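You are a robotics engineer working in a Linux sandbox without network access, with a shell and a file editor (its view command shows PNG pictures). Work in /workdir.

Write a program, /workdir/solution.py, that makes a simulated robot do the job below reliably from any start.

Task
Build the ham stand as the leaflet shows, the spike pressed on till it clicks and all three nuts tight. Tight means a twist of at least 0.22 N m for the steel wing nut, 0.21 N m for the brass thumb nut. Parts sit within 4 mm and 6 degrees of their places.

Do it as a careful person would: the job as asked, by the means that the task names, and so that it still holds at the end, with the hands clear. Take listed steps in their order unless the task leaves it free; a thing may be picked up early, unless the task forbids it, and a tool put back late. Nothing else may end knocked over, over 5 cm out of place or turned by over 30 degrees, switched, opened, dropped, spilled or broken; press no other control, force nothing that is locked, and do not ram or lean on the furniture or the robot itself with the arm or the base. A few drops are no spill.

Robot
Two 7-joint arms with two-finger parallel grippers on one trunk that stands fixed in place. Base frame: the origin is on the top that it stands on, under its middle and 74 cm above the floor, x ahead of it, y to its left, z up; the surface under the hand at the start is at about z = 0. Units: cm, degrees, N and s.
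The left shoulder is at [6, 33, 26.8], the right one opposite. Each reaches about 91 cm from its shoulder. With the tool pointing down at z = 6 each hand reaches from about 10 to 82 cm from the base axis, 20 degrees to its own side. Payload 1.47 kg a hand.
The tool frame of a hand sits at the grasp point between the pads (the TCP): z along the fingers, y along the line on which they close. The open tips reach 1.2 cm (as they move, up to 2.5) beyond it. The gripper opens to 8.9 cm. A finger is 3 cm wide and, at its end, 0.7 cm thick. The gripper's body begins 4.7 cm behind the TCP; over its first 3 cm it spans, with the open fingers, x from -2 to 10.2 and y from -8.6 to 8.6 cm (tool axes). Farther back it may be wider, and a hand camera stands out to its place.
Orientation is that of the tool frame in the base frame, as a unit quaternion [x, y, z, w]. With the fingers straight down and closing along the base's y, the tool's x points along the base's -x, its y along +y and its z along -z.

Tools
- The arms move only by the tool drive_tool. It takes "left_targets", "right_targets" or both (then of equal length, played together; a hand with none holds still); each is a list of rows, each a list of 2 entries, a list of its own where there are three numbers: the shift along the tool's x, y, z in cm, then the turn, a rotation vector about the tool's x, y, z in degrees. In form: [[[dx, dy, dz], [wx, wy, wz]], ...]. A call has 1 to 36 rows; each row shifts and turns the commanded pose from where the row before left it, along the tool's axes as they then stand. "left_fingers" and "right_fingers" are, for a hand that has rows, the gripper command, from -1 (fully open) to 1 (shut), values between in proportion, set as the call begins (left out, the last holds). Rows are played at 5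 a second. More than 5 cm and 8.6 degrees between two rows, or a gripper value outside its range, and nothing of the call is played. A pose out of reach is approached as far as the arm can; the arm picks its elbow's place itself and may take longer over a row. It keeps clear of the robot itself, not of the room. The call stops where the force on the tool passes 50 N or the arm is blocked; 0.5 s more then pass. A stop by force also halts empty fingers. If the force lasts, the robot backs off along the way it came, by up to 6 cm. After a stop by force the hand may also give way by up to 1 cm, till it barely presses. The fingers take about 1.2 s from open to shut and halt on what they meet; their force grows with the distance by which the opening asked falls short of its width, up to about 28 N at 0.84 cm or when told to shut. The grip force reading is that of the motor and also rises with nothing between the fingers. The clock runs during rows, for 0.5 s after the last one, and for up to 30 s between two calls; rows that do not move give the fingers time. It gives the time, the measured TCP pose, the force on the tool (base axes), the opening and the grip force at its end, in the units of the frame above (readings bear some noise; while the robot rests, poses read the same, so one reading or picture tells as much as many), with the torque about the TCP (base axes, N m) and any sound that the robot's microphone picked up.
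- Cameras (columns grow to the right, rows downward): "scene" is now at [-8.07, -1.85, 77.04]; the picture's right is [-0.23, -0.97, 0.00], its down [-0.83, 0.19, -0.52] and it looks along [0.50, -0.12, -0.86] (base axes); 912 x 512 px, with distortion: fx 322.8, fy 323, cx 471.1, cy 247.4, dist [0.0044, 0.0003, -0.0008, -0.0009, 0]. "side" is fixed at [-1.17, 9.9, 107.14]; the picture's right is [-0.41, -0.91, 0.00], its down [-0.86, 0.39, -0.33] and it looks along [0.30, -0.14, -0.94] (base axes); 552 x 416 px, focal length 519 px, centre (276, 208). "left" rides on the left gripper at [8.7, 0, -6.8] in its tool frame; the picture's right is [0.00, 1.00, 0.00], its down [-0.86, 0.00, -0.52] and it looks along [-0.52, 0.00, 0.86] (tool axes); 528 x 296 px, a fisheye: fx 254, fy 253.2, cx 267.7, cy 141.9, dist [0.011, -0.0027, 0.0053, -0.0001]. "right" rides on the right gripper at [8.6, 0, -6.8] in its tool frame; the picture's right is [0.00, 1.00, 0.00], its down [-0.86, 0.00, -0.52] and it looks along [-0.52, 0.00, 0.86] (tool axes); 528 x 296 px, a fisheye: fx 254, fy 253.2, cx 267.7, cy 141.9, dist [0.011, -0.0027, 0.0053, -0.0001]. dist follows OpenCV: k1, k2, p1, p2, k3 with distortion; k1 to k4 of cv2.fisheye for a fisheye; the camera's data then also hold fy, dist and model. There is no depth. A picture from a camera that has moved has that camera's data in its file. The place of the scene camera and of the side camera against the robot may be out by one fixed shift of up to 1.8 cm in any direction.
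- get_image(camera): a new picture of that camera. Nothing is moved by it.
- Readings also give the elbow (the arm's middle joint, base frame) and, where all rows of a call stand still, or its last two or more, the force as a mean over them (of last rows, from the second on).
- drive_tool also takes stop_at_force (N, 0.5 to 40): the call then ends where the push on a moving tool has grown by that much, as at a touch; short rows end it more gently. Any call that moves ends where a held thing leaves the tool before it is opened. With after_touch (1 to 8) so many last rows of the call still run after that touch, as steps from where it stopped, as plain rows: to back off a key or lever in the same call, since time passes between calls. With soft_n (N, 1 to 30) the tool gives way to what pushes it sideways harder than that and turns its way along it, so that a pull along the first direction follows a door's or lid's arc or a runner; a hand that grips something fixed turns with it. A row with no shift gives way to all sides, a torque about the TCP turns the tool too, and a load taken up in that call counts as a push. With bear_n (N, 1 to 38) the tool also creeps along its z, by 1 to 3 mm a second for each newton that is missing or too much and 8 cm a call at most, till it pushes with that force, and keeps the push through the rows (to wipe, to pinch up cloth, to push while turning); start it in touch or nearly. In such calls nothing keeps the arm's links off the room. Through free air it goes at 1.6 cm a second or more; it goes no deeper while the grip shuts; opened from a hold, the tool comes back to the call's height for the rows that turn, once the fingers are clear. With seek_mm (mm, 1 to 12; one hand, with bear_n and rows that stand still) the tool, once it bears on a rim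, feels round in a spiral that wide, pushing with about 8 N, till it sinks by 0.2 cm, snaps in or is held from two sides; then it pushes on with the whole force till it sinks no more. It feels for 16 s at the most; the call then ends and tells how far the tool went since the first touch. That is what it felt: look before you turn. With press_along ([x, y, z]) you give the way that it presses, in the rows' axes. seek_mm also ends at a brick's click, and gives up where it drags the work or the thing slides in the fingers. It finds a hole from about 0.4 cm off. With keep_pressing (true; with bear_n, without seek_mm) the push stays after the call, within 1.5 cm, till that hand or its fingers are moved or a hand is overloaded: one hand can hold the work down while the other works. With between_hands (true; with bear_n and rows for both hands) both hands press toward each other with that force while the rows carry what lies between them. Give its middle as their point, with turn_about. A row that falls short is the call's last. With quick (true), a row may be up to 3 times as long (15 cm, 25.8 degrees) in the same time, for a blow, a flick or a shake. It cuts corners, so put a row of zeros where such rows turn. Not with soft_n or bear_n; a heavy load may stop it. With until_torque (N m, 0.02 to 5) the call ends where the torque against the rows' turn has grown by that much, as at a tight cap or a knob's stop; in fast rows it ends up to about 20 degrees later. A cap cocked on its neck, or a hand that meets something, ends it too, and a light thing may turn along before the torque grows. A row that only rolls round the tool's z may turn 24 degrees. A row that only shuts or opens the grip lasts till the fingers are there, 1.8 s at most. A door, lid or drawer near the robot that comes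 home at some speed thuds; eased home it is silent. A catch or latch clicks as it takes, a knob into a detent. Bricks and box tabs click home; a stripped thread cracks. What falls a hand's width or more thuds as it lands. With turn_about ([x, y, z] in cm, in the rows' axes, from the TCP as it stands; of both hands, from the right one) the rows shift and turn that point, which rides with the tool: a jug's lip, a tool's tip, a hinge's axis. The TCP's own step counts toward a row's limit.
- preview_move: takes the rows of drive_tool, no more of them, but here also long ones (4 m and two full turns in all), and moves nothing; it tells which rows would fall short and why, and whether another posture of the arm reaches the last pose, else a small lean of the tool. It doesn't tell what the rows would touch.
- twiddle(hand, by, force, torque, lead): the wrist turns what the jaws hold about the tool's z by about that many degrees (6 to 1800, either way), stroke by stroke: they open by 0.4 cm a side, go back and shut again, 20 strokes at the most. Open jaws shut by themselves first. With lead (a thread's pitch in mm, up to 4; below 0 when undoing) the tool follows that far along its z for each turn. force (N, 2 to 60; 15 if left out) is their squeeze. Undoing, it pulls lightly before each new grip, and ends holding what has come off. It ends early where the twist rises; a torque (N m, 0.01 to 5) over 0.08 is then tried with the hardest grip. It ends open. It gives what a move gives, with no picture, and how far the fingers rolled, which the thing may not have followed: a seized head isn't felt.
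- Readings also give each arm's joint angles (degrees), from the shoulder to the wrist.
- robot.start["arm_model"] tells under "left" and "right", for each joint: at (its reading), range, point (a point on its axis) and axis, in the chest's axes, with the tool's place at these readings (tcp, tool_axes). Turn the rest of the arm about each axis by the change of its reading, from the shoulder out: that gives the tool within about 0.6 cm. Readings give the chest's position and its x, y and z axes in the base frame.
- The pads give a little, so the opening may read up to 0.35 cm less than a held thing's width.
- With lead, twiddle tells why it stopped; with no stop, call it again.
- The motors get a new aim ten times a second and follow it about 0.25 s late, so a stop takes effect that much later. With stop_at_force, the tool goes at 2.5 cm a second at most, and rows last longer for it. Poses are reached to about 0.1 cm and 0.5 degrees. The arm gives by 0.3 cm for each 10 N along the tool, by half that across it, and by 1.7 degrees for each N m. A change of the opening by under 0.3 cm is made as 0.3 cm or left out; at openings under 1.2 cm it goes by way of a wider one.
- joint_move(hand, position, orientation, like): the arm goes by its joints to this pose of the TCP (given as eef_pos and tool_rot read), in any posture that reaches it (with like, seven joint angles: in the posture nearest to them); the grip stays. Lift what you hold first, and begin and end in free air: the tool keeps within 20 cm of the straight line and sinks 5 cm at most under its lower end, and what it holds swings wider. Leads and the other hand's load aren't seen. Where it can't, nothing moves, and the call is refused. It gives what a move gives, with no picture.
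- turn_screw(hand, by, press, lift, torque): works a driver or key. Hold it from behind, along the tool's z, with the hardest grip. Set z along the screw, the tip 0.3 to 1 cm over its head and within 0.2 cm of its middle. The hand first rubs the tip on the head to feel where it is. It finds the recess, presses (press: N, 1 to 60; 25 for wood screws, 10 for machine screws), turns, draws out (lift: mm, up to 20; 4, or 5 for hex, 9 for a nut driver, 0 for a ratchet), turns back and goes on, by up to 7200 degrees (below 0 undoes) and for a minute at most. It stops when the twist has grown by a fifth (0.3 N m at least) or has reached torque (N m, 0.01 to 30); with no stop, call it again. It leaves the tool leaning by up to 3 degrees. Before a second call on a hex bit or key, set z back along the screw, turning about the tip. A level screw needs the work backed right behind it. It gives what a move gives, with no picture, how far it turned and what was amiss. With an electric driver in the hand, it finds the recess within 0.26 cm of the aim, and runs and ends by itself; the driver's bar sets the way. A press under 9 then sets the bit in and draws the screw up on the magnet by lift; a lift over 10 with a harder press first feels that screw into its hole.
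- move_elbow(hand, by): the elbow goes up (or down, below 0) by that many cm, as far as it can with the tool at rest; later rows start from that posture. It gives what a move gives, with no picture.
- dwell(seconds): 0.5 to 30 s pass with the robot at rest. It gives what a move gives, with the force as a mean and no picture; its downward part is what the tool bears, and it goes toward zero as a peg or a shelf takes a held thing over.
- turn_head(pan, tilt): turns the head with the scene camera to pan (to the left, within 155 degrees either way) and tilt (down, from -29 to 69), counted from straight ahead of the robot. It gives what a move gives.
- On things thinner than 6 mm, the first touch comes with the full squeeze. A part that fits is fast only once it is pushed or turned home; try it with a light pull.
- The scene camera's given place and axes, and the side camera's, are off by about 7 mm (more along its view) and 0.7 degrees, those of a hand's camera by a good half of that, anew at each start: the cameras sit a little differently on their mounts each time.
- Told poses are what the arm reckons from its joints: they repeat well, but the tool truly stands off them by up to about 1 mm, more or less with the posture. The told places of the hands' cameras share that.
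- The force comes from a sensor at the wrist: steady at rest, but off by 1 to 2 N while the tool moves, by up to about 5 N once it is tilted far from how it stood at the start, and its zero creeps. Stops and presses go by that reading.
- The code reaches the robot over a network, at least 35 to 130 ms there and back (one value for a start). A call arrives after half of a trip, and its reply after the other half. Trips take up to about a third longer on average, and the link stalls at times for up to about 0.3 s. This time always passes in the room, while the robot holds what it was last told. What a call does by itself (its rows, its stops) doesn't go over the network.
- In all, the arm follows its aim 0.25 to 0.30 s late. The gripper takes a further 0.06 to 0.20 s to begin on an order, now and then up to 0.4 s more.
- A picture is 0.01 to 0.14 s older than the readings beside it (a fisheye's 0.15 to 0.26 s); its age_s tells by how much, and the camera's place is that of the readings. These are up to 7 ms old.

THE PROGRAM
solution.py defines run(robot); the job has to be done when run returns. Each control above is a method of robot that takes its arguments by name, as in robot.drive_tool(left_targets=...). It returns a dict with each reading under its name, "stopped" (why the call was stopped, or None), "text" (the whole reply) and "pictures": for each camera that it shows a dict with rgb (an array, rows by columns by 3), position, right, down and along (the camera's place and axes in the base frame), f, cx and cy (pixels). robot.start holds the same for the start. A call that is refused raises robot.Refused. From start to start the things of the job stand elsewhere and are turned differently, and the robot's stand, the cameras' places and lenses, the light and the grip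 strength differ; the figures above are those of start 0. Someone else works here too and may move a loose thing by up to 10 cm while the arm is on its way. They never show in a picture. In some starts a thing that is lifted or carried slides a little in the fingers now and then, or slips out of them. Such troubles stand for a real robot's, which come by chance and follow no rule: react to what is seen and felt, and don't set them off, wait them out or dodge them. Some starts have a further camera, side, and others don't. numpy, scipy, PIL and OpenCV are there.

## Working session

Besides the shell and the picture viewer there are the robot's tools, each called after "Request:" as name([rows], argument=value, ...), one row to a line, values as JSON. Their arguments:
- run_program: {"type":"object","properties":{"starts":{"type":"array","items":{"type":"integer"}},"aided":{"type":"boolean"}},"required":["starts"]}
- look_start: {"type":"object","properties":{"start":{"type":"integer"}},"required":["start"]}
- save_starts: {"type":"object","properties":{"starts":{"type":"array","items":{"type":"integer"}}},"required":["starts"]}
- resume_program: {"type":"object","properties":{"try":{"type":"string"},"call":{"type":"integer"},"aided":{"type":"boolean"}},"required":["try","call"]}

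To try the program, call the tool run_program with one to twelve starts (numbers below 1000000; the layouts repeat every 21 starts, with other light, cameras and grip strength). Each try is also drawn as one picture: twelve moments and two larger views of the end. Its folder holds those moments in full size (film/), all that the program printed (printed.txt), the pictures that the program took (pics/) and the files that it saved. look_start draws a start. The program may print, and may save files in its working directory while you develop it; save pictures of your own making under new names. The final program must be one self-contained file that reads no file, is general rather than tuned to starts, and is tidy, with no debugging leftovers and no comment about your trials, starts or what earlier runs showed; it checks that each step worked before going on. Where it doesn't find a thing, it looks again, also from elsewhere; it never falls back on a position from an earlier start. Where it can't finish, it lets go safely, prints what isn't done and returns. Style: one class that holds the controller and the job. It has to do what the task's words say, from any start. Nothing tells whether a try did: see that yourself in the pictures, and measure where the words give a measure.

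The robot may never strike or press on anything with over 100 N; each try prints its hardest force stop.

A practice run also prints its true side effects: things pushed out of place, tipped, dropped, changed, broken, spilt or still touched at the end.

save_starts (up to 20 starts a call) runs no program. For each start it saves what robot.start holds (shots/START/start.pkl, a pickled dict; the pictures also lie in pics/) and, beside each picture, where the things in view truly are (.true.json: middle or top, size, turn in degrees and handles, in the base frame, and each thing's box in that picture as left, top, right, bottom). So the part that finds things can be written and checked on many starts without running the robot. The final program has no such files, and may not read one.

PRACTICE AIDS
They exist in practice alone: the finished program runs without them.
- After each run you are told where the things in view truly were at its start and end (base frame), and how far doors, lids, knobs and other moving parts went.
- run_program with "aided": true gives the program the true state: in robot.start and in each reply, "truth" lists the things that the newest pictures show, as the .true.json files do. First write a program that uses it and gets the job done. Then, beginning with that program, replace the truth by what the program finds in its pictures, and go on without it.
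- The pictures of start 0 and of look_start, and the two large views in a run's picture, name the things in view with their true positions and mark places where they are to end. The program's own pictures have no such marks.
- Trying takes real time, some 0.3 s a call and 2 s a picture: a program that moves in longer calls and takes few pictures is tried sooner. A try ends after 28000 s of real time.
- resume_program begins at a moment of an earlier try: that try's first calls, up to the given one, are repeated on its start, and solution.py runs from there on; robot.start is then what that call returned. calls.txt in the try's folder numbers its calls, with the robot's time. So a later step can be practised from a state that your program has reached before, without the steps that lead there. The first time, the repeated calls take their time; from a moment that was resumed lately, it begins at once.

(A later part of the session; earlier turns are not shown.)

```bash
cd /workdir; cat src/c2_pictures.py src/c3_head.py src/d_arm.py
```

```text
# Each material's ranges of warmth, greenness and lightness: logarithms against the blue table.
MATERIALS = {
    "table": ((-0.25, 0.16), (-0.07, 0.07), (-0.8, 0.4)),
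    "wood": ((0.7, 1.4), (-0.055, 0.07), (-0.8, 1.0)),
    "brown": ((0.56, 1.4), (-0.2, -0.05), (-1.8, -0.15)),
    "red": ((0.7, 3.0), (-1.5, -0.22), (-2.0, 0.5)),
    "brass": ((0.7, 3.0), (0.075, 1.0), (-1.2, 1.0)),
    "black": ((0.27, 0.56), (-0.12, 0.03), (-2.0, -0.22)),
    "steel": ((0.17, 0.62), (-0.1, 0.04), (0.13, 2.0)),
    "pale": ((0.3, 1.5), (-0.3, 0.2), (-1.0, 2.0))}


def material_maps(rgb):
    """For each material, how surely each pixel shows it, from 0 to 1."""
    logs = np.log(cv2.GaussianBlur(rgb.astype(np.float32), (0, 0), 0.7) + 6)
    blueness = np.where(logs[..., 1] > np.log(45), logs[..., 2] - logs[..., 0], -1)
    table = np.median(logs[blueness >= np.percentile(blueness, 98) - 0.15], axis=0)
    red, green, blue = np.moveaxis(logs - table, 2, 0)
    features = (red - blue, green - (red + blue) / 2, (red + green + blue) / 3)
    return {name: np.prod([np.clip(0.5 + np.minimum(value - low, high - value) / blur, 0, 1)
                           for value, (low, high), blur in zip(features, ranges, (0.14, 0.04, 0.2))],
                          axis=0) for name, ranges in MATERIALS.items()}


def pixels(lens, points):
    """Where points of a fisheye camera's own frame lie in its picture."""
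    off_axis = np.hypot(points[..., 0], points[..., 1]) + 1e-9
    angle = np.arctan2(off_axis, points[..., 2])
    scale = angle * np.polyval([*lens["dist"][::-1], 1], angle ** 2) / off_axis
    return points[..., :2] * scale[..., None] * (lens["f"], lens["fy"]) + (lens["cx"], lens["cy"])


def sight_lines(lens, places):
    """The directions, in a fisheye camera's own frame, that pixels look along."""
    flat = (places - (lens["cx"], lens["cy"])) / (lens["f"], lens["fy"])
    angle = radius = np.linalg.norm(flat, axis=-1, keepdims=True)
    for _ in range(4):
        angle = radius / np.polyval([*lens["dist"][::-1], 1], angle ** 2)
    return np.concatenate([unit(flat) * np.sin(angle), np.cos(angle)], axis=-1)


def sample(image, places, smooth=cv2.INTER_LINEAR):
    """The image at a table of pixel places; zero beyond its border."""
    return cv2.remap(image, places.astype(np.float32), None, smooth)


def nearest_edges(image, places, across, window):
    """How far across its line each place lies from the picture's edge there, and how clear it is."""
    steps = np.arange(-window - 1.5, window + 1.6, 0.5)
    lines = places[:, None] + steps[:, None] * across[:, None]
    along = across[:, None, ::-1] * (0.8, -0.8)
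    profile = sum(sample(image, lines + k * along, cv2.INTER_CUBIC) for k in (-1, 0, 1)) / 3
    slope = np.linalg.norm(profile[:, 3:] - profile[:, :-3], axis=2) / 1.5
    steps = (steps[4:-1] + steps[1:-4]) / 2
    before, here, after = slope[:, :-2], slope[:, 1:-1], slope[:, 2:]
    merit = here * ((here >= before) & (here > after)) * np.exp(-(steps / window) ** 2 / 0.72)
    best = np.arange(len(places)), merit.argmax(axis=1)
    fraction = 0.25 * (before - after) / np.minimum(before - 2 * here + after, -1e-6)
    return (steps[best[1]] + np.clip(fraction[best], -0.5, 0.5),
            np.clip((here[best] - 3) / 12, 0, 1) * (merit[best] > 0))


class HamStand:
    """Finds the parts with the hands' cameras and builds the stand, step by step.

    A thing has a pose (where it is or was last; sure, if it has been seen there). While it is held
    it has a hand and a grip, its pose in the tool frame. Once mounted it has a host and a seat,
    its pose in the host's frame. Whatever goes amiss raises a RuntimeError and is tried again.
    """

    def __init__(self, robot):
        self.robot = robot
        self.readings = dict(robot.start)
        self.arms = {hand: self.read_arm(hand) for hand in HANDS}
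        self.mounts = {hand: np.eye(4) for hand in HANDS}
        self.calibrated, self.chance = set(), np.random.default_rng(0)
        self.grippers, self.barred = {}, []
        self.settled, self.parking, self.clicked = True, False, False
        self.table = Record(pose=np.eye(4), half=np.array([150, 150]))
        self.things = [Record(kind=kind, shape=kind.shape, pose=None, sure=False, hand=None,
                              grip=None, anchor=None, plan=None, host=None, seat=None, done=False)
                       for kind in [BOARD, LEAFLET] + [step[0] for step in STEPS]]
        self.board = self.things[0]
    # ------------------------------------------------------------------ readings

    def call(self, control, **arguments):
        reply = getattr(self.robot, control)(**arguments)
        self.readings.update(reply)
        self.settled = control == "dwell"
        self.clicked |= "heard: snap" in reply["text"]
        for hand in filter(self.load, HANDS):
            if self.is_empty(hand):
                thing = self.load(hand)
                thing.pose = pose(self.held_pose(thing)[:3, 3] * (1, 1, 0)) @ thing.kind.rests[0]
                self.debug("DROP", thing.kind.name, self.held_pose(thing)[:3, 3])  # DBG
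                thing.hand = None
                self.lose(thing, "has left the fingers")
        return reply

    def tool(self, hand):
        return pose(self.readings[hand + "_eef_pos"],
                    Rotation.from_quat(self.readings[hand + "_tool_rot"]).as_matrix())

    def joints(self, hand):
        return np.array(self.readings[hand + "_joint angles"], float)

    def width(self, hand):
        return self.readings[hand + "_width"]

    def is_empty(self, hand):
        return self.width(hand) < 0.2 or self.readings[hand + "_grip_force"] < 8

    def force(self, hand):
        return np.array(self.readings[hand + "_ft_force"], float)

    def rest(self, seconds=0.5):
        return self.call("dwell", seconds=seconds)

    # ---------------------------------------------------------------- kinematics

    def read_arm(self, hand):
        """The arm's joint axes, tool and collision balls with all joints at zero."""
        model = self.robot.start["arm_model"][hand]
        chain = pose(self.readings["chest position"], np.array(self.readings["chest axes"]).T)
        points, axes = [], []
        for angle, point, axis in zip(model["at"], np.array(model["point"]), model["axis"]):
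            points.append(carry(chain, point[None])[0])
            axes.append(chain[:3, :3] @ unit(axis))
            chain = chain @ pose(point) @ turn(axis, -angle) @ pose(-point)
        tool = chain @ pose(model["tcp"], np.array(model["tool_axes"]).T)
        mirror = (1, 1 if hand == "right" else -1, 1)
        return Record(points=np.array(points), axes=np.array(axes), tool=tool,
                      limits=np.array(model["range"]).T, shoulder=points[0],
                      link=np.r_[ARM_BALLS[:, 0], [7] * len(HAND_BALLS)].astype(int),
                      balls=np.vstack([points[0] + ARM_BALLS[:, 1:4] * mirror,
                                       carry(tool, HAND_BALLS[:, :3])]),
                      radii=np.r_[ARM_BALLS[:, 4], HAND_BALLS[:, 3]])

    def links(self, hand, joints):
        """For each row of joint angles, how the base and the seven links are moved."""
        arm = self.arms[hand]
        joints = np.radians(np.atleast_2d(joints))
        frames = np.tile(np.eye(4), (8, len(joints), 1, 1))
        for k, (point, axis) in enumerate(zip(arm.points, arm.axes)):
            step = frames[0].copy()
            step[:, :3, :3] = Rotation.from_rotvec(joints[:, k, None] * axis).as_matrix()
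            step[:, :3, 3] = point - step[:, :3, :3] @ point
            frames[k + 1] = frames[k] @ step
        return frames

    def tool_at(self, hand, joints):
        return self.links(hand, joints)[7] @ self.arms[hand].tool

    def balls(self, hand, joints):
        arm = self.arms[hand]
        frames = self.links(hand, joints)[arm.link]
        return np.einsum("bnij,bj->nbi", frames[..., :3, :], np.c_[arm.balls, arm.link * 0 + 1])

    def solve(self, hand, goals, seeds, rounds=25):
        """Joint angles for tool poses, with each seed's third joint kept; NaN where it fails."""
        arm, free = self.arms[hand], [0, 1, 3, 4, 5, 6]
        joints = np.array(seeds, float)
        busy = np.arange(len(joints))
        for _ in range(rounds):
            frames = self.links(hand, joints[busy])
            tools = frames[7] @ arm.tool
            twist = goals[busy, :3, :3] @ tools[:, :3, :3].transpose(0, 2, 1)
            error = np.c_[(goals[busy, :3, 3] - tools[:, :3, 3]) / 30,
                          Rotation.from_matrix(twist).as_rotvec()]
            axes = np.einsum("knij,kj->nki", frames[free][..., :3, :3], arm.axes[free])
            points = np.einsum("knij,kj->nki", frames[free][..., :3, :],
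                               np.c_[arm.points[free], np.ones(6)])
            slopes = np.dstack([np.cross(axes, tools[:, None, :3, 3] - points) / 30, axes])
            step = np.linalg.solve(slopes @ slopes.transpose(0, 2, 1) + 1e-3 * np.eye(6),
                                   slopes @ error[..., None])[..., 0]
            step /= np.maximum(1, np.abs(step).max(axis=1, keepdims=True) / 0.5)
            joints[np.ix_(busy, free)] += np.degrees(step)
            busy = busy[np.linalg.norm(error, axis=1) > 1e-3]
            if not len(busy):
                break
        joints[busy] = np.nan
        middle = arm.limits.mean(axis=0)
        return (joints - middle + 180) % 360 - 180 + middle

    def seeds(self, hand, goals, swivel, flipped):
        """Elbow-up postures that point at the goals; a flipped wrist reaches nearer to the base."""
        arm = self.arms[hand]
        towards = goals[:, :3, 3] - 22 * goals[:, :3, 2] - arm.shoulder
        heading = np.degrees(np.arctan2(towards[:, 1], towards[:, 0])) * arm.axes[0, 2]
        wrist = (150 * np.sign(swivel), -50) if flipped else (0, 65)
        seeds = np.tile([0, 5, swivel, 110, *wrist, 0.0], (len(goals), 1))
        seeds[:, 0] = heading - swivel
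        twist = self.tool_at(hand, seeds)[:, :3, :3].transpose(0, 2, 1) @ goals[:, :3, :3]
        roll = np.arctan2(twist[:, 1, 0] - twist[:, 0, 1], twist[:, 0, 0] + twist[:, 1, 1])
        seeds[:, 6] = np.degrees(roll) * np.sign(arm.axes[6] @ arm.tool[:3, 2])
        return seeds

    # ----------------------------------------------------------------- clearance

    def own_room(self, hand, joints):
        """Least distance of the arm from itself, the trunk and the other arm's column."""
        arm, other = self.arms[hand], self.arms[self.other(hand)]
        balls = self.balls(hand, joints)
        inner, outer, links = arm.link <= 2, arm.link >= 5, slice(len(ARM_BALLS) + 1)
        gaps = (np.linalg.norm(balls[:, inner, None] - balls[:, None, outer], axis=3)
                - arm.radii[inner, None] - arm.radii[outer])
        column = np.linalg.norm((other.balls - other.shoulder)[:, :2], axis=1) < 1.5
        fixed = np.vstack([TRUNK_BALLS[2:], np.c_[other.balls[column], other.radii[column]]])
        return np.min([gaps.min(axis=(1, 2)), self.pillar_room(self.tool_at(hand, joints)),
                       self.ball_gap(balls[:, links], arm.radii[links], fixed)], axis=0)

    def pillar_room(self, tools):
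        """How far the gripper, open or shut, keeps from the feet and columns of the robot."""
        outline = np.vstack([self.hand_shape(OPEN).probes[::2], self.hand_shape(OPEN).corners,
                             self.hand_shape(1.8, fingers).corners])
        pillars = [(0, 0, 0, 4.2, 5), (-2, 0, -0.1, 3.4, 80)]
        for x, y, _ in (arm.shoulder for arm in self.arms.values()):
            pillars += [(x + 1.3, y, 0, 5.4, 6), (x, y, 0, 5.2, 30)]
        room = np.full(len(tools), 8.0)
        for x, y, slant, radius, top in pillars:
            near = np.linalg.norm(tools[:, :2, 3] - (x, y), axis=1) < 28
            xs, ys, zs = np.moveaxis(carry(tools[near], outline), 2, 0)
            gaps = np.maximum(np.hypot(xs - x - slant * zs, ys - y) - radius, zs - top - 1)
            room[near] = np.minimum(room[near], gaps.min(axis=1) - GUARD)
        return room

    @staticmethod
    def ball_gap(balls, radii, others):
        distances = np.linalg.norm(balls[:, :, None] - others[:, :3], axis=3)
        return (distances - radii[:, None] - others[:, 3]).min(axis=(1, 2))

    def arms_gap(self, hand, joints, other_joints):
        """Least distance between the two arms, with room for the other's fingers."""
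        other = self.other(hand)
        others = np.vstack([np.c_[self.balls(other, other_joints)[0], self.arms[other].radii],
                            np.r_[self.tool_at(other, other_joints)[0, :3, 3], 6.0]])
        balls = np.hstack([self.balls(hand, joints), self.tool_at(hand, joints)[:, None, :3, 3]])
        return self.ball_gap(balls, np.r_[self.arms[hand].radii, 3.0], others)

    def obstacles(self, but=()):
        return [thing for thing in self.things if thing.pose is not None
                and thing.hand is None and not any(thing is skipped for skipped in but)]

    def arm_room(self, hand, joints, but=()):
        """Least distance of the arm's links from the table and the things on it."""
        arm = self.arms[hand]
        moving = (arm.link > 1) & (arm.link < 7)
        balls, radii = self.balls(hand, joints)[:, moving], arm.radii[moving]
        gaps = balls[..., 2] - radii
        for thing in self.obstacles(but):
            local = carry(inverse(thing.pose), balls)
            near = np.linalg.norm(local - thing.shape.middle, axis=2) < thing.shape.radius + 12
            depth = np.max([depth_in(body, local[near]) for body in thing.shape.solids], axis=0)
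            gaps[near] = np.minimum(gaps[near], -depth - (radii * near)[near])
        return gaps.min(axis=1)

    def room(self, model, poses, things, enough=4.0):
        """Least distance of a model, at each of its poses, from the things."""
        gaps = np.full(len(poses), float(enough))
        for thing in things:
            local = inverse(thing.pose) @ poses
            middles = carry(local, model.middle[None])[:, 0]
            near = np.flatnonzero(np.linalg.norm(middles - thing.shape.middle, axis=1)
                                  < model.radius + thing.shape.radius + enough)
            for moved, still, frames in ((model, thing.shape, local[near]),
                                         (thing.shape, model, inverse(local[near]))):
                points = carry(frames, moved.probes)
                low, high = still.corners.min(axis=0), still.corners.max(axis=0)
                row, column = np.nonzero(((points > low - enough) & (points < high + enough))
                                         .all(axis=2))
                depth = np.max([depth_in(body, points[row, column]) for body in still.solids],
                               axis=0)
                np.minimum.at(gaps, near[row], -depth)
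        return gaps

    @staticmethod
    def height(model, poses):
        """Least distance of a model, at each of its poses, from the table."""
        return carry(poses, model.corners)[..., 2].min(axis=-1)

    def postures(self, hand, courses, but=()):
        """For each course of tool poses, the best posture at its first pose and what it costs.

        The cost is infinite where the arm cannot follow the course.
        """
        courses = np.asarray(courses)
        low, high = self.arms[hand].limits
        spare = np.array([15, 12, 15, 3, 12, 12, 12])
        shoulder = np.r_[self.arms[self.other(hand)].shoulder + 5 * Z, 16.0][None]
        best, costs = np.zeros((len(courses), 7)), np.full(len(courses), np.inf)
        for swivel, flipped in SWIVELS:
            rows = np.flatnonzero(costs > 1 + abs(swivel) / 60 + 3 * flipped)
            if not len(rows):
                break
            joints = self.seeds(hand, courses[rows, 0], swivel, flipped)
            cost = np.zeros(len(rows))
            for k in range(courses.shape[1]):
                solved = self.solve(hand, courses[rows, k], joints)
                good = ((solved > low + spare) & (solved < high - spare)).all(axis=1)
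                if k:
                    good &= (np.abs(solved - joints) < 75).all(axis=1)
                first = (first if k else solved)[good]
                rows, joints, cost = rows[good], solved[good], cost[good]
                if not len(rows):
                    break
                room = np.minimum(self.own_room(hand, joints), self.arm_room(hand, joints, but))
                slack = (np.minimum(joints - low, high - joints) - spare).min(axis=1)
                crowding = -self.ball_gap(self.balls(hand, joints), self.arms[hand].radii, shoulder)
                cost = np.maximum(cost, np.where(room < 0.3, np.inf, np.clip(5 - room, 0, 5) ** 2 / 5
                                                 + np.clip(crowding, 0, None) / 2
                                                 + np.clip(25 - slack, 0, 25) / 12))
            cost += abs(swivel) / 60 + 3 * flipped
            better = cost < costs[rows]
            best[rows[better]], costs[rows[better]] = first[better], cost[better]
        return best, costs

    # -------------------------------------------------------------------- motion

    @staticmethod
    def other(hand):
        return HANDS[1 - HANDS.index(hand)]

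    def load(self, hand):
        return next((thing for thing in self.things if thing.hand == hand), None)

    def hand_shape(self, width, build=gripper):
        key = round(width * 10), build
        if key not in self.grippers:
            self.grippers[key] = build(key[0] / 10)
        return self.grippers[key]

    def gaps(self, hand, postures, berth=BERTH):
        """For each posture, by how much it keeps the distances that a way through free air needs."""
        tools, things, load = self.tool_at(hand, postures), self.obstacles(), self.load(hand)
        model = self.hand_shape(self.width(hand))
        gaps = [self.own_room(hand, postures) - 0.5,
                self.arms_gap(hand, postures, self.joints(self.other(hand))) - 0.5,
                self.arm_room(hand, postures) - berth]
        for model, poses in [(model, tools)] + ([(load.shape, tools @ load.grip)] if load else []):
            gaps += [self.room(model, poses, things) - berth, self.height(model, poses) - berth]
        return np.array(gaps)

    def way_is_clear(self, hand, start, end, berth):
        """Near its ends, the way between two postures may be as tight as the ends themselves."""
        way = np.linspace(start, end, int(np.abs(end - start).max() / 2) + 3)
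        gaps = self.gaps(hand, way, berth)
        ease = np.clip(1.3 - np.abs(way - way[[0, -1], None]).max(axis=2) / 12, 0, 1)
        allowance = np.clip(0.3 - gaps[:, [0, -1], None], 0, None) * ease
        return (gaps + allowance.max(axis=1)).min() > 0

    def raised(self, hand, joints, berth):
        """Postures with the tool drawn back or lifted and, higher up, also made upright."""
        tool = self.tool_at(hand, joints)[0]
        upright = pose(tool[:3, 3]) @ upended(-tool[:3, 2]) @ pose(axes=tool[:3, :3])
        inward = unit((self.arms[hand].shoulder - tool[:3, 3]) * (1, 1, 0))
        goals = [goal for by in (5, 10, 16) for goal in (shift(z=by) @ tool, tool @ shift(z=-by))]
        goals += [pose(back * inward + Z * max(level - tool[2, 3], 0)) @ start
                  for start in (tool, upright) for level in (24, 38, 52) for back in (0, 12, -10)]
        solved = self.solve(hand, np.array(goals), np.tile(joints, (len(goals), 1)))
        low, high = self.arms[hand].limits
        good = ((solved > low + 3) & (solved < high - 3) & (np.abs(solved - joints) < 100))
        solved = np.vstack([joints, np.unique(solved[good.all(axis=1)].round(1), axis=0)])
        gaps = self.gaps(hand, solved, berth)
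        return solved[(gaps > np.minimum(gaps[:, :1] - 0.2, 0)).all(axis=0)]

    def route(self, hand, goal, berth):
        """The shortest clear chain of postures to the goal, by way of raised ones if need be."""
        start = self.joints(hand)
        high = [np.r_[joints[0] + joints[2], PARKED[1:6], joints[6]] for joints in (start, goal)]
        stops = np.vstack([self.raised(hand, start, berth), high,
                           self.raised(hand, goal, berth)[::-1]])
        changes = np.abs(stops[:, None] - stops)
        costs = changes.max(axis=2) + 0.2 * changes.sum(axis=2) + 40
        cleared = set()
        for _ in range(90):
            _, before = dijkstra(costs, indices=0, return_predecessors=True)
            chain = [len(stops) - 1]
            while chain[0] > 0:
                chain.insert(0, before[chain[0]])
            if chain[0] < 0:
                break
            for leg in set(zip(chain, chain[1:])) - cleared:
                if not self.way_is_clear(hand, *stops[list(leg)], berth):
                    costs[leg] = costs[leg[::-1]] = np.inf
                    break
                cleared.add(leg)
            else:
                return list(stops[chain[1:]])
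        return []

    def travel(self, hand, goal):
        """Takes the arm to a posture by its joints, the other arm giving way."""
        self.make_way(hand, goal)
        route = (self.route(hand, goal, BERTH) or self.route(hand, goal, BERTH / 2)
                 or self.route(hand, goal, BERTH / 4))
        if not route:
            self.debug("NOROUTE", hand, goal.tolist())  # DBG
            raise RuntimeError(f"no clear way for the {hand} arm")
        for end in route:
            start = self.joints(hand)
            change = np.abs(end - start)
            legs = int(max(change[:6].max() / 70, change[6] / 170)) + (change.max() > 0.5)
            for joints in np.linspace(start, end, legs + 1)[1:]:
                self.swing(hand, joints)

    def swing(self, hand, joints):
        """Moves the joints; where the arm is too close to itself for that, the tool leads it off."""
        tool, start = self.tool_at(hand, joints)[0], self.joints(hand)
        try:
            stopped = self.call("joint_move", hand=hand, position=tool[:3, 3].tolist(),
                                orientation=Rotation.from_matrix(tool[:3, :3]).as_quat().tolist(),
                                like=joints.tolist())["stopped"]
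        except self.robot.Refused:
            share = min(1, 20 / np.abs(joints - start).max())
            self.move(hand, self.tool_at(hand, start + share * (joints - start))[0], 1.0,
                      stop_at_force=10)
            stopped = "it found no way" if gap_between(self.tool(hand), tool)[0] > 0.5 else None
        if stopped:
            raise RuntimeError(f"the {hand} arm was stopped: {stopped}")

    def make_way(self, hand, goal):
        """Parks the other arm, turned away, if it stands near the way to this posture."""
        other = self.other(hand)
        way = np.linspace(self.joints(hand), goal, 12)
        now = self.joints(other)
        if self.parking or self.arms_gap(hand, way, now).min() > 9:
            return
        parks = [np.r_[heading, PARKED[1:6]] for heading in (-70, -40, -100, -10)]
        parks += [np.r_[shoulder, 10, -45 - shoulder, 95, 0, 95] for shoulder in (50, 85, 115)]
        park = max((np.r_[joints, np.clip(now[6], -90, 90)] for joints in parks), key=lambda joints:
                   min(self.arms_gap(hand, way, joints).min(), 12) - np.abs(joints - now).max() / 100)
        self.parking = True
        try:
            self.travel(other, park)
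        finally:
            self.parking = False

    def rows(self, hand, goal, step):
        """The rows that drive the tool straight to a pose, in the whole mm that the arm takes."""
        start = self.tool(hand)
        distance, angle = gap_between(start, goal)
        count = int(max(distance / step, angle / 8)) + 1
        way = np.round(goal[:3, 3] - start[:3, 3], 1) / count
        spin = turn_between(start, goal) / count * (angle > FINEST_TURN)
        rows, axes = [], start[:3, :3]
        for _ in range(count):
            rows.append([(axes.T @ way).tolist(), spin.tolist()])
            axes = axes @ Rotation.from_rotvec(spin, degrees=True).as_matrix()
        return rows

    def approach(self, hand, posture, tool):
        """Goes to a posture from which the tool can drive on to a pose; else that pose is barred."""
        self.barred.append((hand, tool))
        self.travel(hand, posture)
        preview = self.robot.preview_move(**{hand + "_targets": self.rows(hand, tool, 2.0)})
        if "fall short" in preview["text"]:
            raise RuntimeError(f"the {hand} hand cannot reach in there")
        self.barred.pop()

    def move(self, hand, goal, step=3.0, **options):
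        """Drives the tool straight to a pose; tells whether the call was stopped."""
        rows = self.rows(hand, goal, step)
        for first in range(0, len(rows), 36):
            if self.drive(hand, rows[first:first + 36], **options):
                return True
        return False

    def drive(self, hand, rows, **options):
        return self.call("drive_tool", **{hand + "_targets": rows}, **options)["stopped"]

    def lift(self, hand, by, step=1.0, **options):
        return self.move(hand, shift(z=by) @ self.tool(hand), step, **options)

    def set_opening(self, hand, width):
        self.drive(hand, [STILL], **{hand + "_fingers": max(1 - 2 * width / OPEN, -1.0)})
```

```bash
cd /workdir; cat src/f_plan.py src/g_track.py
```

```text
    # ------------------------------------------------------------------ planning

    def leans(self, tools, width):
        """The cost of these tool poses' lean; infinite where the hand would touch the table."""
        lean = tilt(-tools[..., :3, 2])
        good = lean < 76
        for opening in (width, min(width + GAPE, OPEN)):
            good[good] = self.height(self.hand_shape(opening), tools[good]) > 0.22
        return np.where(good, lean / 30, np.inf)

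    def efforts(self, hand, thing, tools, width, rise, loaded, sweep=0):
        """What it costs to take or put a thing at these tool poses, and the postures to start from.

        The empty hand comes or goes along its fingers, the loaded one by way of the offset rise.
        With sweep, the tool also rolls by that much either way.
        """
        things = self.obstacles([thing])
        fixed = [other for other in things if other.host or other is self.board]
        loose = [other for other in things if not (other.host or other is self.board)]
        wide, shut = self.hand_shape(min(width + GAPE, OPEN)), self.hand_shape(width)
        rolls = [tools @ turn(Z, angle) for angle in range(-sweep, sweep + 1, 45)]
        stages = [(shut, pose(rise * share) @ tools) for share in (0, 0.3, 0.6, 1)]
        stages += [(wide, poses) for poses in rolls + [tools @ shift(z=-by) for by in (2, 4, HOVER)]]
        stages += [(self.hand_shape(SWEEP), poses) for poses in rolls if sweep]
        sight = carry(tools, np.linspace(EYE, (0, 0, 0), 14))
        costs = np.zeros(len(tools))
        for other in things:
            local = carry(inverse(other.pose), sight)
            for body in (body for body in other.shape.solids if not body.odd):
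                costs[(depth_in(body, local) > 0).any(axis=1)] = 5
        for model, poses in stages:
            rows = np.flatnonzero(np.isfinite(costs))
            room = self.room(model, poses[rows], loose, 1.6)
            clear = (room > 0.35) & (self.room(model, poses[rows], fixed, 0.3) > 0.22)
            costs[rows] = np.where(clear, np.maximum(costs[rows], 2 * (1.6 - room)), np.inf)
        ends = [tools @ shift(z=-HOVER), pose(rise) @ tools][::-1 if loaded else 1]
        courses = np.stack([ends[0], tools, ends[1]] + (
            rolls[len(rolls) // 2::-1] + rolls[1:] if sweep else []), axis=1)
        rows, joints = np.flatnonzero(np.isfinite(costs)), np.zeros((len(tools), 7))
        joints[rows], strain = self.postures(hand, courses[rows], [thing])
        costs[rows] += strain
        return costs, joints

    def bars(self, hand, tools):
        """An infinite cost for tool poses like those at which this hand has failed."""
        costs = np.zeros(tools.shape[:-2])
        for side, barred in self.barred:
            unlike = np.linalg.norm((tools - barred) * (7, 7, 7, 0.3), axis=(-1, -2))
            costs[(unlike < 2) & (side == hand)] = np.inf
        return costs

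    def cheapest(self, hand, thing, tools, costs, *work):
        """For each row of tool poses: the least cost, its column and the posture to start from."""
        wrists = tools[..., :3, 3] - 22 * tools[..., :3, 2]
        outward = wrists - self.arms[hand].shoulder
        stretch = np.linalg.norm(outward, axis=-1)
        costs = np.where(stretch < 73, costs + self.bars(hand, tools), np.inf)
        guesses = (costs + np.clip(np.abs(stretch - 46) - 12, 0, None) / 6
                   + 3 * np.abs((unit(outward)[..., :2] * tools[..., :2, 2]).sum(axis=-1)))
        tried = np.isfinite(costs) & (guesses.argsort(axis=1).argsort(axis=1)
                                      < max(4, 480 // len(tools)))
        totals, joints = np.full(costs.shape, np.inf), np.zeros(costs.shape + (7,))
        totals[tried], joints[tried] = self.efforts(hand, thing, tools[tried], *work)
        best = np.arange(len(tools)), (totals + costs).argmin(axis=1)
        return (totals + costs)[best], best[1], joints[best]

    def pickups(self, hand, thing, grip, chosen):
        """For some holds of a grip: the cost of taking the thing so, the pose and the posture."""
        tools = grip.tools[chosen]
        if thing.hand or thing.pose is None:
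            return np.full(len(tools), 0 if thing.hand in (hand, None) else np.inf), tools, tools
        picks = (thing.pose @ thing.kind.symmetries) @ tools[:, None]
        free = self.room(self.hand_shape(min(grip.width + GAPE, OPEN)), thing.pose @ tools,
                         [thing], 0.4) > 0.3
        costs = np.where(free[:, None], self.leans(picks, grip.width), np.inf)
        costs, column, starts = self.cheapest(hand, thing, picks, costs, grip.width, LIFT * Z, False)
        return costs, picks[np.arange(len(tools)), column], starts

    def plan(self, thing, frames, frame_costs, stances, rise, plumb=False):
        """The best hand and hold to take a thing to a frame; None if there is no way.

        The frames differ only in place and heading. A stance is a cost and a pose in such a frame.
        A plumb hold has the tool's z on the thing's own.
        """
        best, kind = Record(cost=np.inf), thing.kind
        grips = kind.grips[:1 if plumb else None]
        if thing.hand:
            grips = [Record(tools=inverse(thing.grip)[None], costs=np.zeros(1),
                            width=thing.plan.width)]
        for grip in grips:
            askew = (np.abs(grip.tools[:, :2, 2:]) > (0.06, 0.3)).any(axis=(1, 2))
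            taking = np.where(plumb & askew, np.inf, 0)
            if thing.pose is not None and not thing.hand:
                taking += self.leans((thing.pose @ kind.symmetries) @ grip.tools[:, None],
                                     grip.width).min(axis=1)
            able, own = np.isfinite(taking), np.full((len(stances), len(taking)), np.inf)
            for row, (cost, stance) in zip(own, stances):
                row[able] = cost + grip.costs[able] + self.leans(
                    frames[0] @ stance @ grip.tools[able], grip.width)
            guesses = (own + taking).ravel()
            order = np.argsort(guesses)[:np.isfinite(guesses).sum()]
            for batch in np.split(order, [12, 36, 84, 180, 372, 756, 1200])[:-1]:
                if not len(batch) or guesses[batch[0]] + frame_costs.min() + 0.7 > best.cost:
                    break
                stance, hold = np.divmod(batch, len(grip.tools))
                goals = frames @ np.array([stances[k][1] for k in stance])[:, None]
                for hand in HANDS:
                    costs, picks, starts = self.pickups(hand, thing, grip, hold)
                    costs, frame, ends = self.cheapest(
                        hand, thing, goals @ grip.tools[hold][:, None],
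                        (costs + own[stance, hold])[:, None] + frame_costs,
                        grip.width, rise, True, 90 * (plumb and kind.pitch > 0))
                    k = costs.argmin()
                    if costs[k] < best.cost:
                        best = Record(cost=costs[k], hand=hand, start=starts[k], pick=picks[k],
                                      end=ends[k], goal=goals[k, frame[k]],
                                      tool=grip.tools[hold[k]], width=grip.width, failed=False)
        return best if np.isfinite(best.cost) else None

    def plan_seating(self, thing, seat):
        """A way to put a thing into its seat; some come in from aside, to see or pass the upright."""
        kind = thing.kind
        turns = SPACER.symmetries if kind.pitch else kind.symmetries
        rise = seat[:3, :3] @ (3 * (kind in (BRACE, SADDLE, BAR)), 0, kind.entry + 2.5)
        return self.plan(thing, seat @ turns, np.zeros(len(turns)), [(0, np.eye(4))], rise,
                         kind.pitch > 0 or kind is SPIKE)

    def free_spots(self, thing):
        """Places where there is room for a thing on the table, and their costs."""
        radius = min(thing.shape.radius, 8 + 5 * (thing.pose[2, 2] < 0.9))
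        spots = np.array([(x, y, 0) for x in range(14, 62, 4) for y in range(-60, 61, 4)], float)
        room = self.room(shape([lathe([(radius, 0), (radius, 9)], sides=8)], spacing=0.6),
                         np.array([pose(spot) for spot in spots]), self.obstacles([thing]), 9)
        good = (room > 2.5) & (self.inland(spots) > radius + 8)
        costs = (9 - room) / 3 + np.linalg.norm(spots - thing.pose[:3, 3], axis=1) / 40
        return spots[good], costs[good]

    def plan_staging(self, thing, seat):
        """A way to put a thing down upright, or nearer to that, for a hand to take it to its seat."""
        kind, at, holder = thing.kind, thing.pose, thing.hand
        spots, costs = self.free_spots(thing)
        thing.pose = thing.hand = None
        onward = self.plan_seating(thing, seat)
        thing.pose, thing.hand = at, holder
        frames = np.array([pose(spot) @ turn(Z, angle)
                           for spot in spots for angle in range(0, 360, 45)])
        costs = final = np.repeat(costs, 8)
        if onward:
            picks = (frames[:, None] @ kind.symmetries[:2]) @ onward.tool
            final = costs + np.minimum(self.cheapest(
                onward.hand, thing, picks, np.zeros(picks.shape[:2]), onward.width, LIFT * Z,
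                False)[0], 15)
        lying = tilt(at[:3, 2])
        upright = [stance[1:] for stance in kind.stances
                   if stance[0] < 5 and (lying > 25 or stance[1] < 0.1)]
        better = [stance[1:] for stance in kind.stances if 5 < stance[0] < lying - 25]
        same = [stance[1:] for stance in kind.stances if abs(stance[0] - lying) < 25 and stance[1] < 0.1]
        return (self.plan(thing, frames, final, upright, LIFT * Z)
                or better and self.plan(thing, frames, costs, better, LIFT * Z)
                or self.plan(thing, frames, costs, same + [(4, on_table(kind.shape, at))], LIFT * Z))

    def plan_erecting(self, thing):
        """The best hand and hold to swing the lying upright up about its foot."""
        at = thing.pose @ turn(Z, 180 * (thing.pose[2, 0] < 0))
        arc = np.array([at @ FOOT @ turn(Z, -angle) @ inverse(FOOT) for angle in range(0, 91, 15)])
        best = Record(cost=np.inf)
        for grip in ROD_GRIPS:
            courses = arc @ grip.tools[:, None]
            costs = grip.costs + self.leans(courses, grip.width).max(axis=1)
            for tools in courses.swapaxes(0, 1):
                able = np.flatnonzero(np.isfinite(costs))
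                costs[able[self.room(self.hand_shape(grip.width + GAPE), tools[able],
                                     self.obstacles([thing]), 0.6) < 0.5]] = np.inf
            chosen = np.argsort(costs)[:min(np.isfinite(costs).sum(), 300)]
            courses = np.concatenate([courses[chosen, :1] @ shift(z=-HOVER), courses[chosen],
                                      courses[chosen, -1:] @ shift(z=-HOVER)], axis=1)
            for hand in HANDS if len(chosen) else ():
                joints, strain = self.postures(hand, courses, [thing])
                totals = costs[chosen] + strain + self.bars(hand, courses[:, 1])
                k = totals.argmin()
                if totals[k] < best.cost:
                    best = Record(cost=totals[k], hand=hand, start=joints[k], pick=courses[k, 1],
                                  goal=arc[-1], tool=grip.tools[chosen[k]], width=grip.width,
                                  failed=False)
        return best if np.isfinite(best.cost) else None

    # ------------------------------------------------------------- keeping track

    def note(self, thing, at):
        """Notes where a thing is; what sits on it goes along."""
        thing.pose = at
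        for other in self.things:
            if other.host is thing:
                self.note(other, at @ other.seat)

    def lose(self, thing, why):
        """Marks a thing as one to look for, and breaks off what is being done."""
        thing.sure = False
        if thing.kind is not UPRIGHT or not thing.done:
            thing.host = None
        raise RuntimeError(f"the {thing.kind.name} {why}")

    def hidden(self, thing, at, view):
        return len(self.open_edges(view, thing, at)) < 20

    def confirm(self, thing, view, spread):
        """Fits a thing to a picture near its noted pose; false if it is seen not to be there."""
        if self.hidden(thing, thing.pose, view):
            return True
        if thing.kind.round and abs(thing.pose[2, 2]) > 0.9:
            spread = (*spread[:5], 0.1)
        trials = [self.fit(thing, thing.pose @ turn(Z, angle), [view], spread, (8, 6, 4, 3, 2, 1.5))
                  for angle in (0, *thing.kind.alike)]
        if max(edges for _, edges in trials) < 0.8 and thing is not self.board:
            trials += [self.fit(thing, pose(offset) @ thing.pose, [view], spread, (5, 3, 2, 1.5))
                       for radius in (0.4, 0.9) for offset in circle(radius, 0, sides=7)]
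        at, edges = max(trials, key=lambda found: found[1]
                        + 0.4 * self.likeness(thing, found[0], view)[0])
        self.debug("confirm", thing.kind.name, f"{edges:.2f}", np.array(self.likeness(thing, at, view)), (at - thing.pose)[:3, 3], turn_between(thing.pose, at))  # DBG
        if edges < (0.25 if thing.kind is SPIKE else 0.42):
            return False
        self.note(thing, at)
        return True

    def check_host(self, host, view):
        """Measures anew where the board is, and with that the upright, if this is the host."""
        if not self.confirm(self.board, view, STANDING):
            self.lose(self.board, "is no longer where it was")
        if host is not self.board:
            at, edges = self.fit(host, self.board.pose @ host.seat, [view], MORTISED)
            self.debug("upright", f"{edges:.2f}", (at - host.pose)[:3, 3], turn_between(host.pose, at))  # DBG
            self.note(host, at)

    def slipped(self, thing, view, at, pivot, slides, spread):
        """Fits a thing that may have slid down between the fingers or swung about a pivot there.

        Gives the share of its edges that were found, and its pose.
        """
        closing = view.tool[:3, 1]
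        down = unit(closing * closing[2] - Z)
        axes = np.c_[np.cross(closing, down), closing, down]

        def trial(slide, swing):
            start = pose(slide * down + pivot) @ turn(closing, swing) @ pose(-pivot) @ at
            found, edges = self.fit(thing, start, [view], spread, (6, 4, 2, 1.5), axes)
            doubt = 0.1 * (abs((found - at)[:3, 3] @ down) > 0.17) + (swing != 0) * (
                0.1 + abs(swing) / 200)
            return edges + 0.4 * self.likeness(thing, found, view)[0] - doubt, edges, found

        trials = [trial(slide, 0) for slide in slides]
        if max(edges for _, edges, _ in trials) < 0.75:
            trials += [trial(slide, side * swing) for slide in slides[::2]
                       for swing in (6, 13, 22, 33, 46, 60) for side in (1, -1)]
        return max(trials, key=lambda found: found[0])[1:]

    def regauge(self, thing):
        """Measures how a held thing sits between the fingers."""
        view, width = self.look(thing.hand), self.width(thing.hand)
        anchor = view.tool @ thing.anchor
        if self.hidden(thing, anchor, view):
            return view
        pad = (view.tool @ shift(z=fingertip(width) - 0.7))[:3, 3]
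        edges, at = self.slipped(thing, view, anchor, pad, np.arange(-0.6, 2.2, 0.3), SLID)
        distance, angle = gap_between(at, anchor)
        if edges > 0.4 and (distance > 0.2 or angle > 3):
            thing.anchor = inverse(view.tool) @ at
        else:
            at, edges = self.fit(thing, anchor, [view], HELD, axes=view.tool[:3, :3])
        thing.sure = edges > 0.33 and abs(width - thing.plan.width) < 0.4
        thing.grip = inverse(view.tool) @ at if thing.sure else thing.anchor
        self.debug("held", thing.kind.name, f"{edges:.2f}", (inverse(view.tool) @ (at - anchor))[:3, 3], turn_between(anchor, at))  # DBG
        return view

    def check_seated(self, thing, view):
        """Makes sure that a thing that has just been let go does not stand proud of its seat."""
        if self.hidden(thing, thing.pose, view):
            return
        middle = carry(thing.pose, thing.shape.middle[None])[0]
        edges, at = self.slipped(thing, view, thing.pose, middle, np.arange(0, -2.2, -0.35), SEATED)
        self.debug("seated", thing.kind.name, f"{edges:.2f}", (at - thing.pose)[:3, 3], turn_between(thing.pose, at))  # DBG
        if edges < 0.4 or at[2, 3] > thing.pose[2, 3] + 0.35 or tilt(at[:3, 2]) > 4.5:
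            self.note(thing, at)
            self.lose(thing, "does not sit in its place")

    def views_from(self, hand, tools, most):
        """Pictures from up to so many of the tool poses, of those that the hand can well reach."""
        if not self.load(hand) and self.width(hand) < OPEN - 0.5:
            self.set_opening(hand, OPEN)
        joints, costs = self.postures(hand, np.array(tools)[:, None])
        chosen = [k for k in np.flatnonzero(costs < 4)
                  if self.gaps(hand, joints[k, None])[3:].min() > 0][:most]
        views, postures = [], list(joints[chosen])
        while postures:
            postures.sort(key=lambda posture: np.abs(posture - self.joints(hand)).sum())
            with suppress(RuntimeError, self.robot.Refused):
                self.travel(hand, postures.pop(0))
                views.append(self.look(hand))
        return views

    def overview(self, hand, height):
        """Pictures of the table all round an arm, from above everything on it."""
        foot = self.arms[hand].shoulder * (1, 1, 0)
        tools = [pose(foot) @ turn(Z, heading) @ shift(reach, 0, height) @ turn(Z, 180)
                 @ turn(Y, EYE_TILT + lean) @ DOWN @ pose(-EYE)
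                 for heading, reach, lean in ((-62, 34, -12), (-22, 58, 0), (0, 34, -12),
                                              (22, 58, 0), (62, 34, -12))]
        return self.views_from(hand, tools, len(tools))

    def nearest_hands(self, place):
        return sorted(HANDS, key=lambda hand: np.linalg.norm(self.arms[hand].shoulder - place)
                      + 25 * bool(self.load(hand)))

    def calibrate(self, hand, earlier):
        """Finds how the camera sits on its hand, from pictures of the board from all round."""
        board = self.board
        near = carry(inverse(board.pose), self.arms[hand].shoulder[None])[0, 0]
        target = carry(board.pose, np.array([[np.clip(near / 3, -10, 10), 0, BOARD_TOP]]))[0]
        first = self.chance.uniform(0, 120)
        tools = [viewpoint(target, first + heading + 30 * k, lean, distance)
                 for k, (lean, distance) in enumerate([(10, 29), (31, 27), (45, 33), (25, 38)])
                 for heading in (0, 120, 240)]
        views = self.views_from(hand, tools, 6) + earlier
        spread, trials = (0.08, 0.08, 0.01, 0.05, 0.05, 0.2), []
        starts = [board.pose]
        if not self.calibrated:
            spread, starts = (1, 1, 0.01, 0.05, 0.05, 2), [board.pose, board.pose @ turn(Z, 180)]
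        for at in starts:
            self.mounts[hand] = np.eye(4)
            for windows in ((14, 10, 7, 5, 3), (3, 2, 2, 1.5)):
                at, edges = self.fit(board, at, views, spread, windows, mount=True)
            trials.append((edges, at, self.mounts[hand]))
        self.debug("calibrated", hand, len(views), [round(trial[0], 2) for trial in trials])  # DBG
        edges, at, self.mounts[hand] = max(trials, key=lambda trial: trial[0])
        if edges < 0.85:
            self.mounts[hand] = np.eye(4)
            self.lose(board, "is not where it seemed to be")
        if not self.calibrated:
            self.note(board, at)
        self.calibrated.add(hand)
        for view in views:
            view.shades.clear()
        return views

    def identify(self, things, views, least, area=TABLE_AREA, top=0):
        """Shares out what the pictures show among things; with this merit a sighting is sure."""
        kinds = {thing.kind.name: thing for thing in things}
        found = [(merit, name, at) for name, thing in kinds.items()
                 for merit, at in self.sightings(thing, views, area, top)]
        placed = [thing for thing in self.known(None) if not (top and thing.kind.colour == "wood")]
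        for merit, name, at in sorted(found, key=lambda sighting: -sighting[0]):
            thing = next((thing for thing in things if thing.kind.name == name), None)
            if thing and self.room(thing.shape, at[None], placed, 0)[0] > -0.3:
                self.debug("found", name, f"{merit:.2f}", carry(at, thing.shape.middle[None])[0], at[2, :3], self.height(thing.shape, at).round(1))  # DBG
                things = [other for other in things if other is not thing]
                placed.append(thing)
                self.note(thing, at)
                thing.sure = merit > least

    def recheck(self, views):
        """Marks the loose things as missing that the pictures do not show where they were."""
        for thing in self.known(self.board):
            if thing.kind.grips and not thing.host and thing.kind is not SPIKE:
                likeness, seen = np.transpose([self.likeness(thing, thing.pose, view)
                                               for view in views])
                thing.sure = seen.sum() < 1 or likeness @ seen > 0.3 * seen.sum()
                if not thing.sure: self.debug("gone", thing.kind.name, likeness, seen)  # DBG

    def inspect(self, thing, least):
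        """Looks closely for a thing round the place where it is thought to be."""
        place = carry(thing.pose, thing.shape.middle[None])[0]
        distance, views = 23 + 1.3 * thing.shape.radius, []
        first = self.chance.uniform(0, 120)
        tools = [viewpoint(place, first + heading + 60 * k, lean, distance + farther)
                 for k, (lean, farther) in enumerate([(50, 0), (30, 0), (35, 4), (15, 8), (35, 16)])
                 for heading in (0, 120, 240)]
        for hand in self.nearest_hands(place):
            views += self.views_from(hand, tools, 4 - len(views)) if len(views) < 3 else []
        if views:
            self.recheck(views)
            near = [other for other in self.missing() if other.pose is not None
                    and np.linalg.norm((other.pose - thing.pose)[:2, 3]) < 15]
            self.identify(near, views, least, (place[:2] - 16, place[:2] + 16), max(place[2] + 4, 9))

    def missing(self):
        return [thing for thing in self.things if not (thing.sure or thing.hand)]

    def sort_out(self, views, least, top=0):
        """Looks for all that is missing, the large things first so that they explain their pixels."""
        for smallest in (4, 0):
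            for steel in (False, True):
                self.identify([thing for thing in self.missing() if thing.shape.radius > smallest
                               and (thing.kind.colour == "steel") == steel], views, least, top=top)

    def survey(self):
        """Finds the table and what is on it, and learns on the way how the cameras sit."""
        for hand in HANDS:
            self.lift(hand, max(40 - self.tool(hand)[2, 3], 0), 3.0)
        views, landmarks = {hand: [] for hand in HANDS}, self.things[:2]
        for height in (46, 41, 51):
            if not all(thing.sure for thing in landmarks):
                views = {hand: views[hand] + self.overview(hand, height) for hand in HANDS}
                self.find_table(sum(views.values(), []))
                for kind in (BOARD, LEAFLET, UPRIGHT):
                    self.identify([thing for thing in self.missing() if thing.kind is kind],
                                  sum(views.values(), []), 0.45)
        if any(thing.pose is None for thing in landmarks):
            raise RuntimeError("the board or the leaflet is not to be seen")
        for hand in self.nearest_hands(self.board.pose[:3, 3]):
            views[hand] = self.calibrate(hand, views[hand])
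        self.board.sure = True
        self.sort_out(sum(views.values(), []), 0.55)
        return True

    def search(self):
        """Finds again whatever is missing: near its last place, else anywhere on the table."""
        for thing in self.missing():
            if thing.pose is not None and not thing.sure:
                self.inspect(thing, 0.6)
        for height, least in ((42, 0.55), (48, 0.45)):
            if self.missing():
                views = [view for hand in HANDS for view in self.overview(hand, height)]
                self.recheck(views)
            for thing in sorted(self.missing(), key=lambda thing: -thing.shape.radius):
                found = sorted(self.sightings(thing, views, TABLE_AREA, 7), key=lambda match: match[0])
                for _ in range(3):
                    if found and not thing.sure:
                        at = found[-1][1]
                        found = [match for match in found if gap_between(match[1], at)[0] > 12]
                        self.note(thing, at)
                        self.inspect(thing, least)
```

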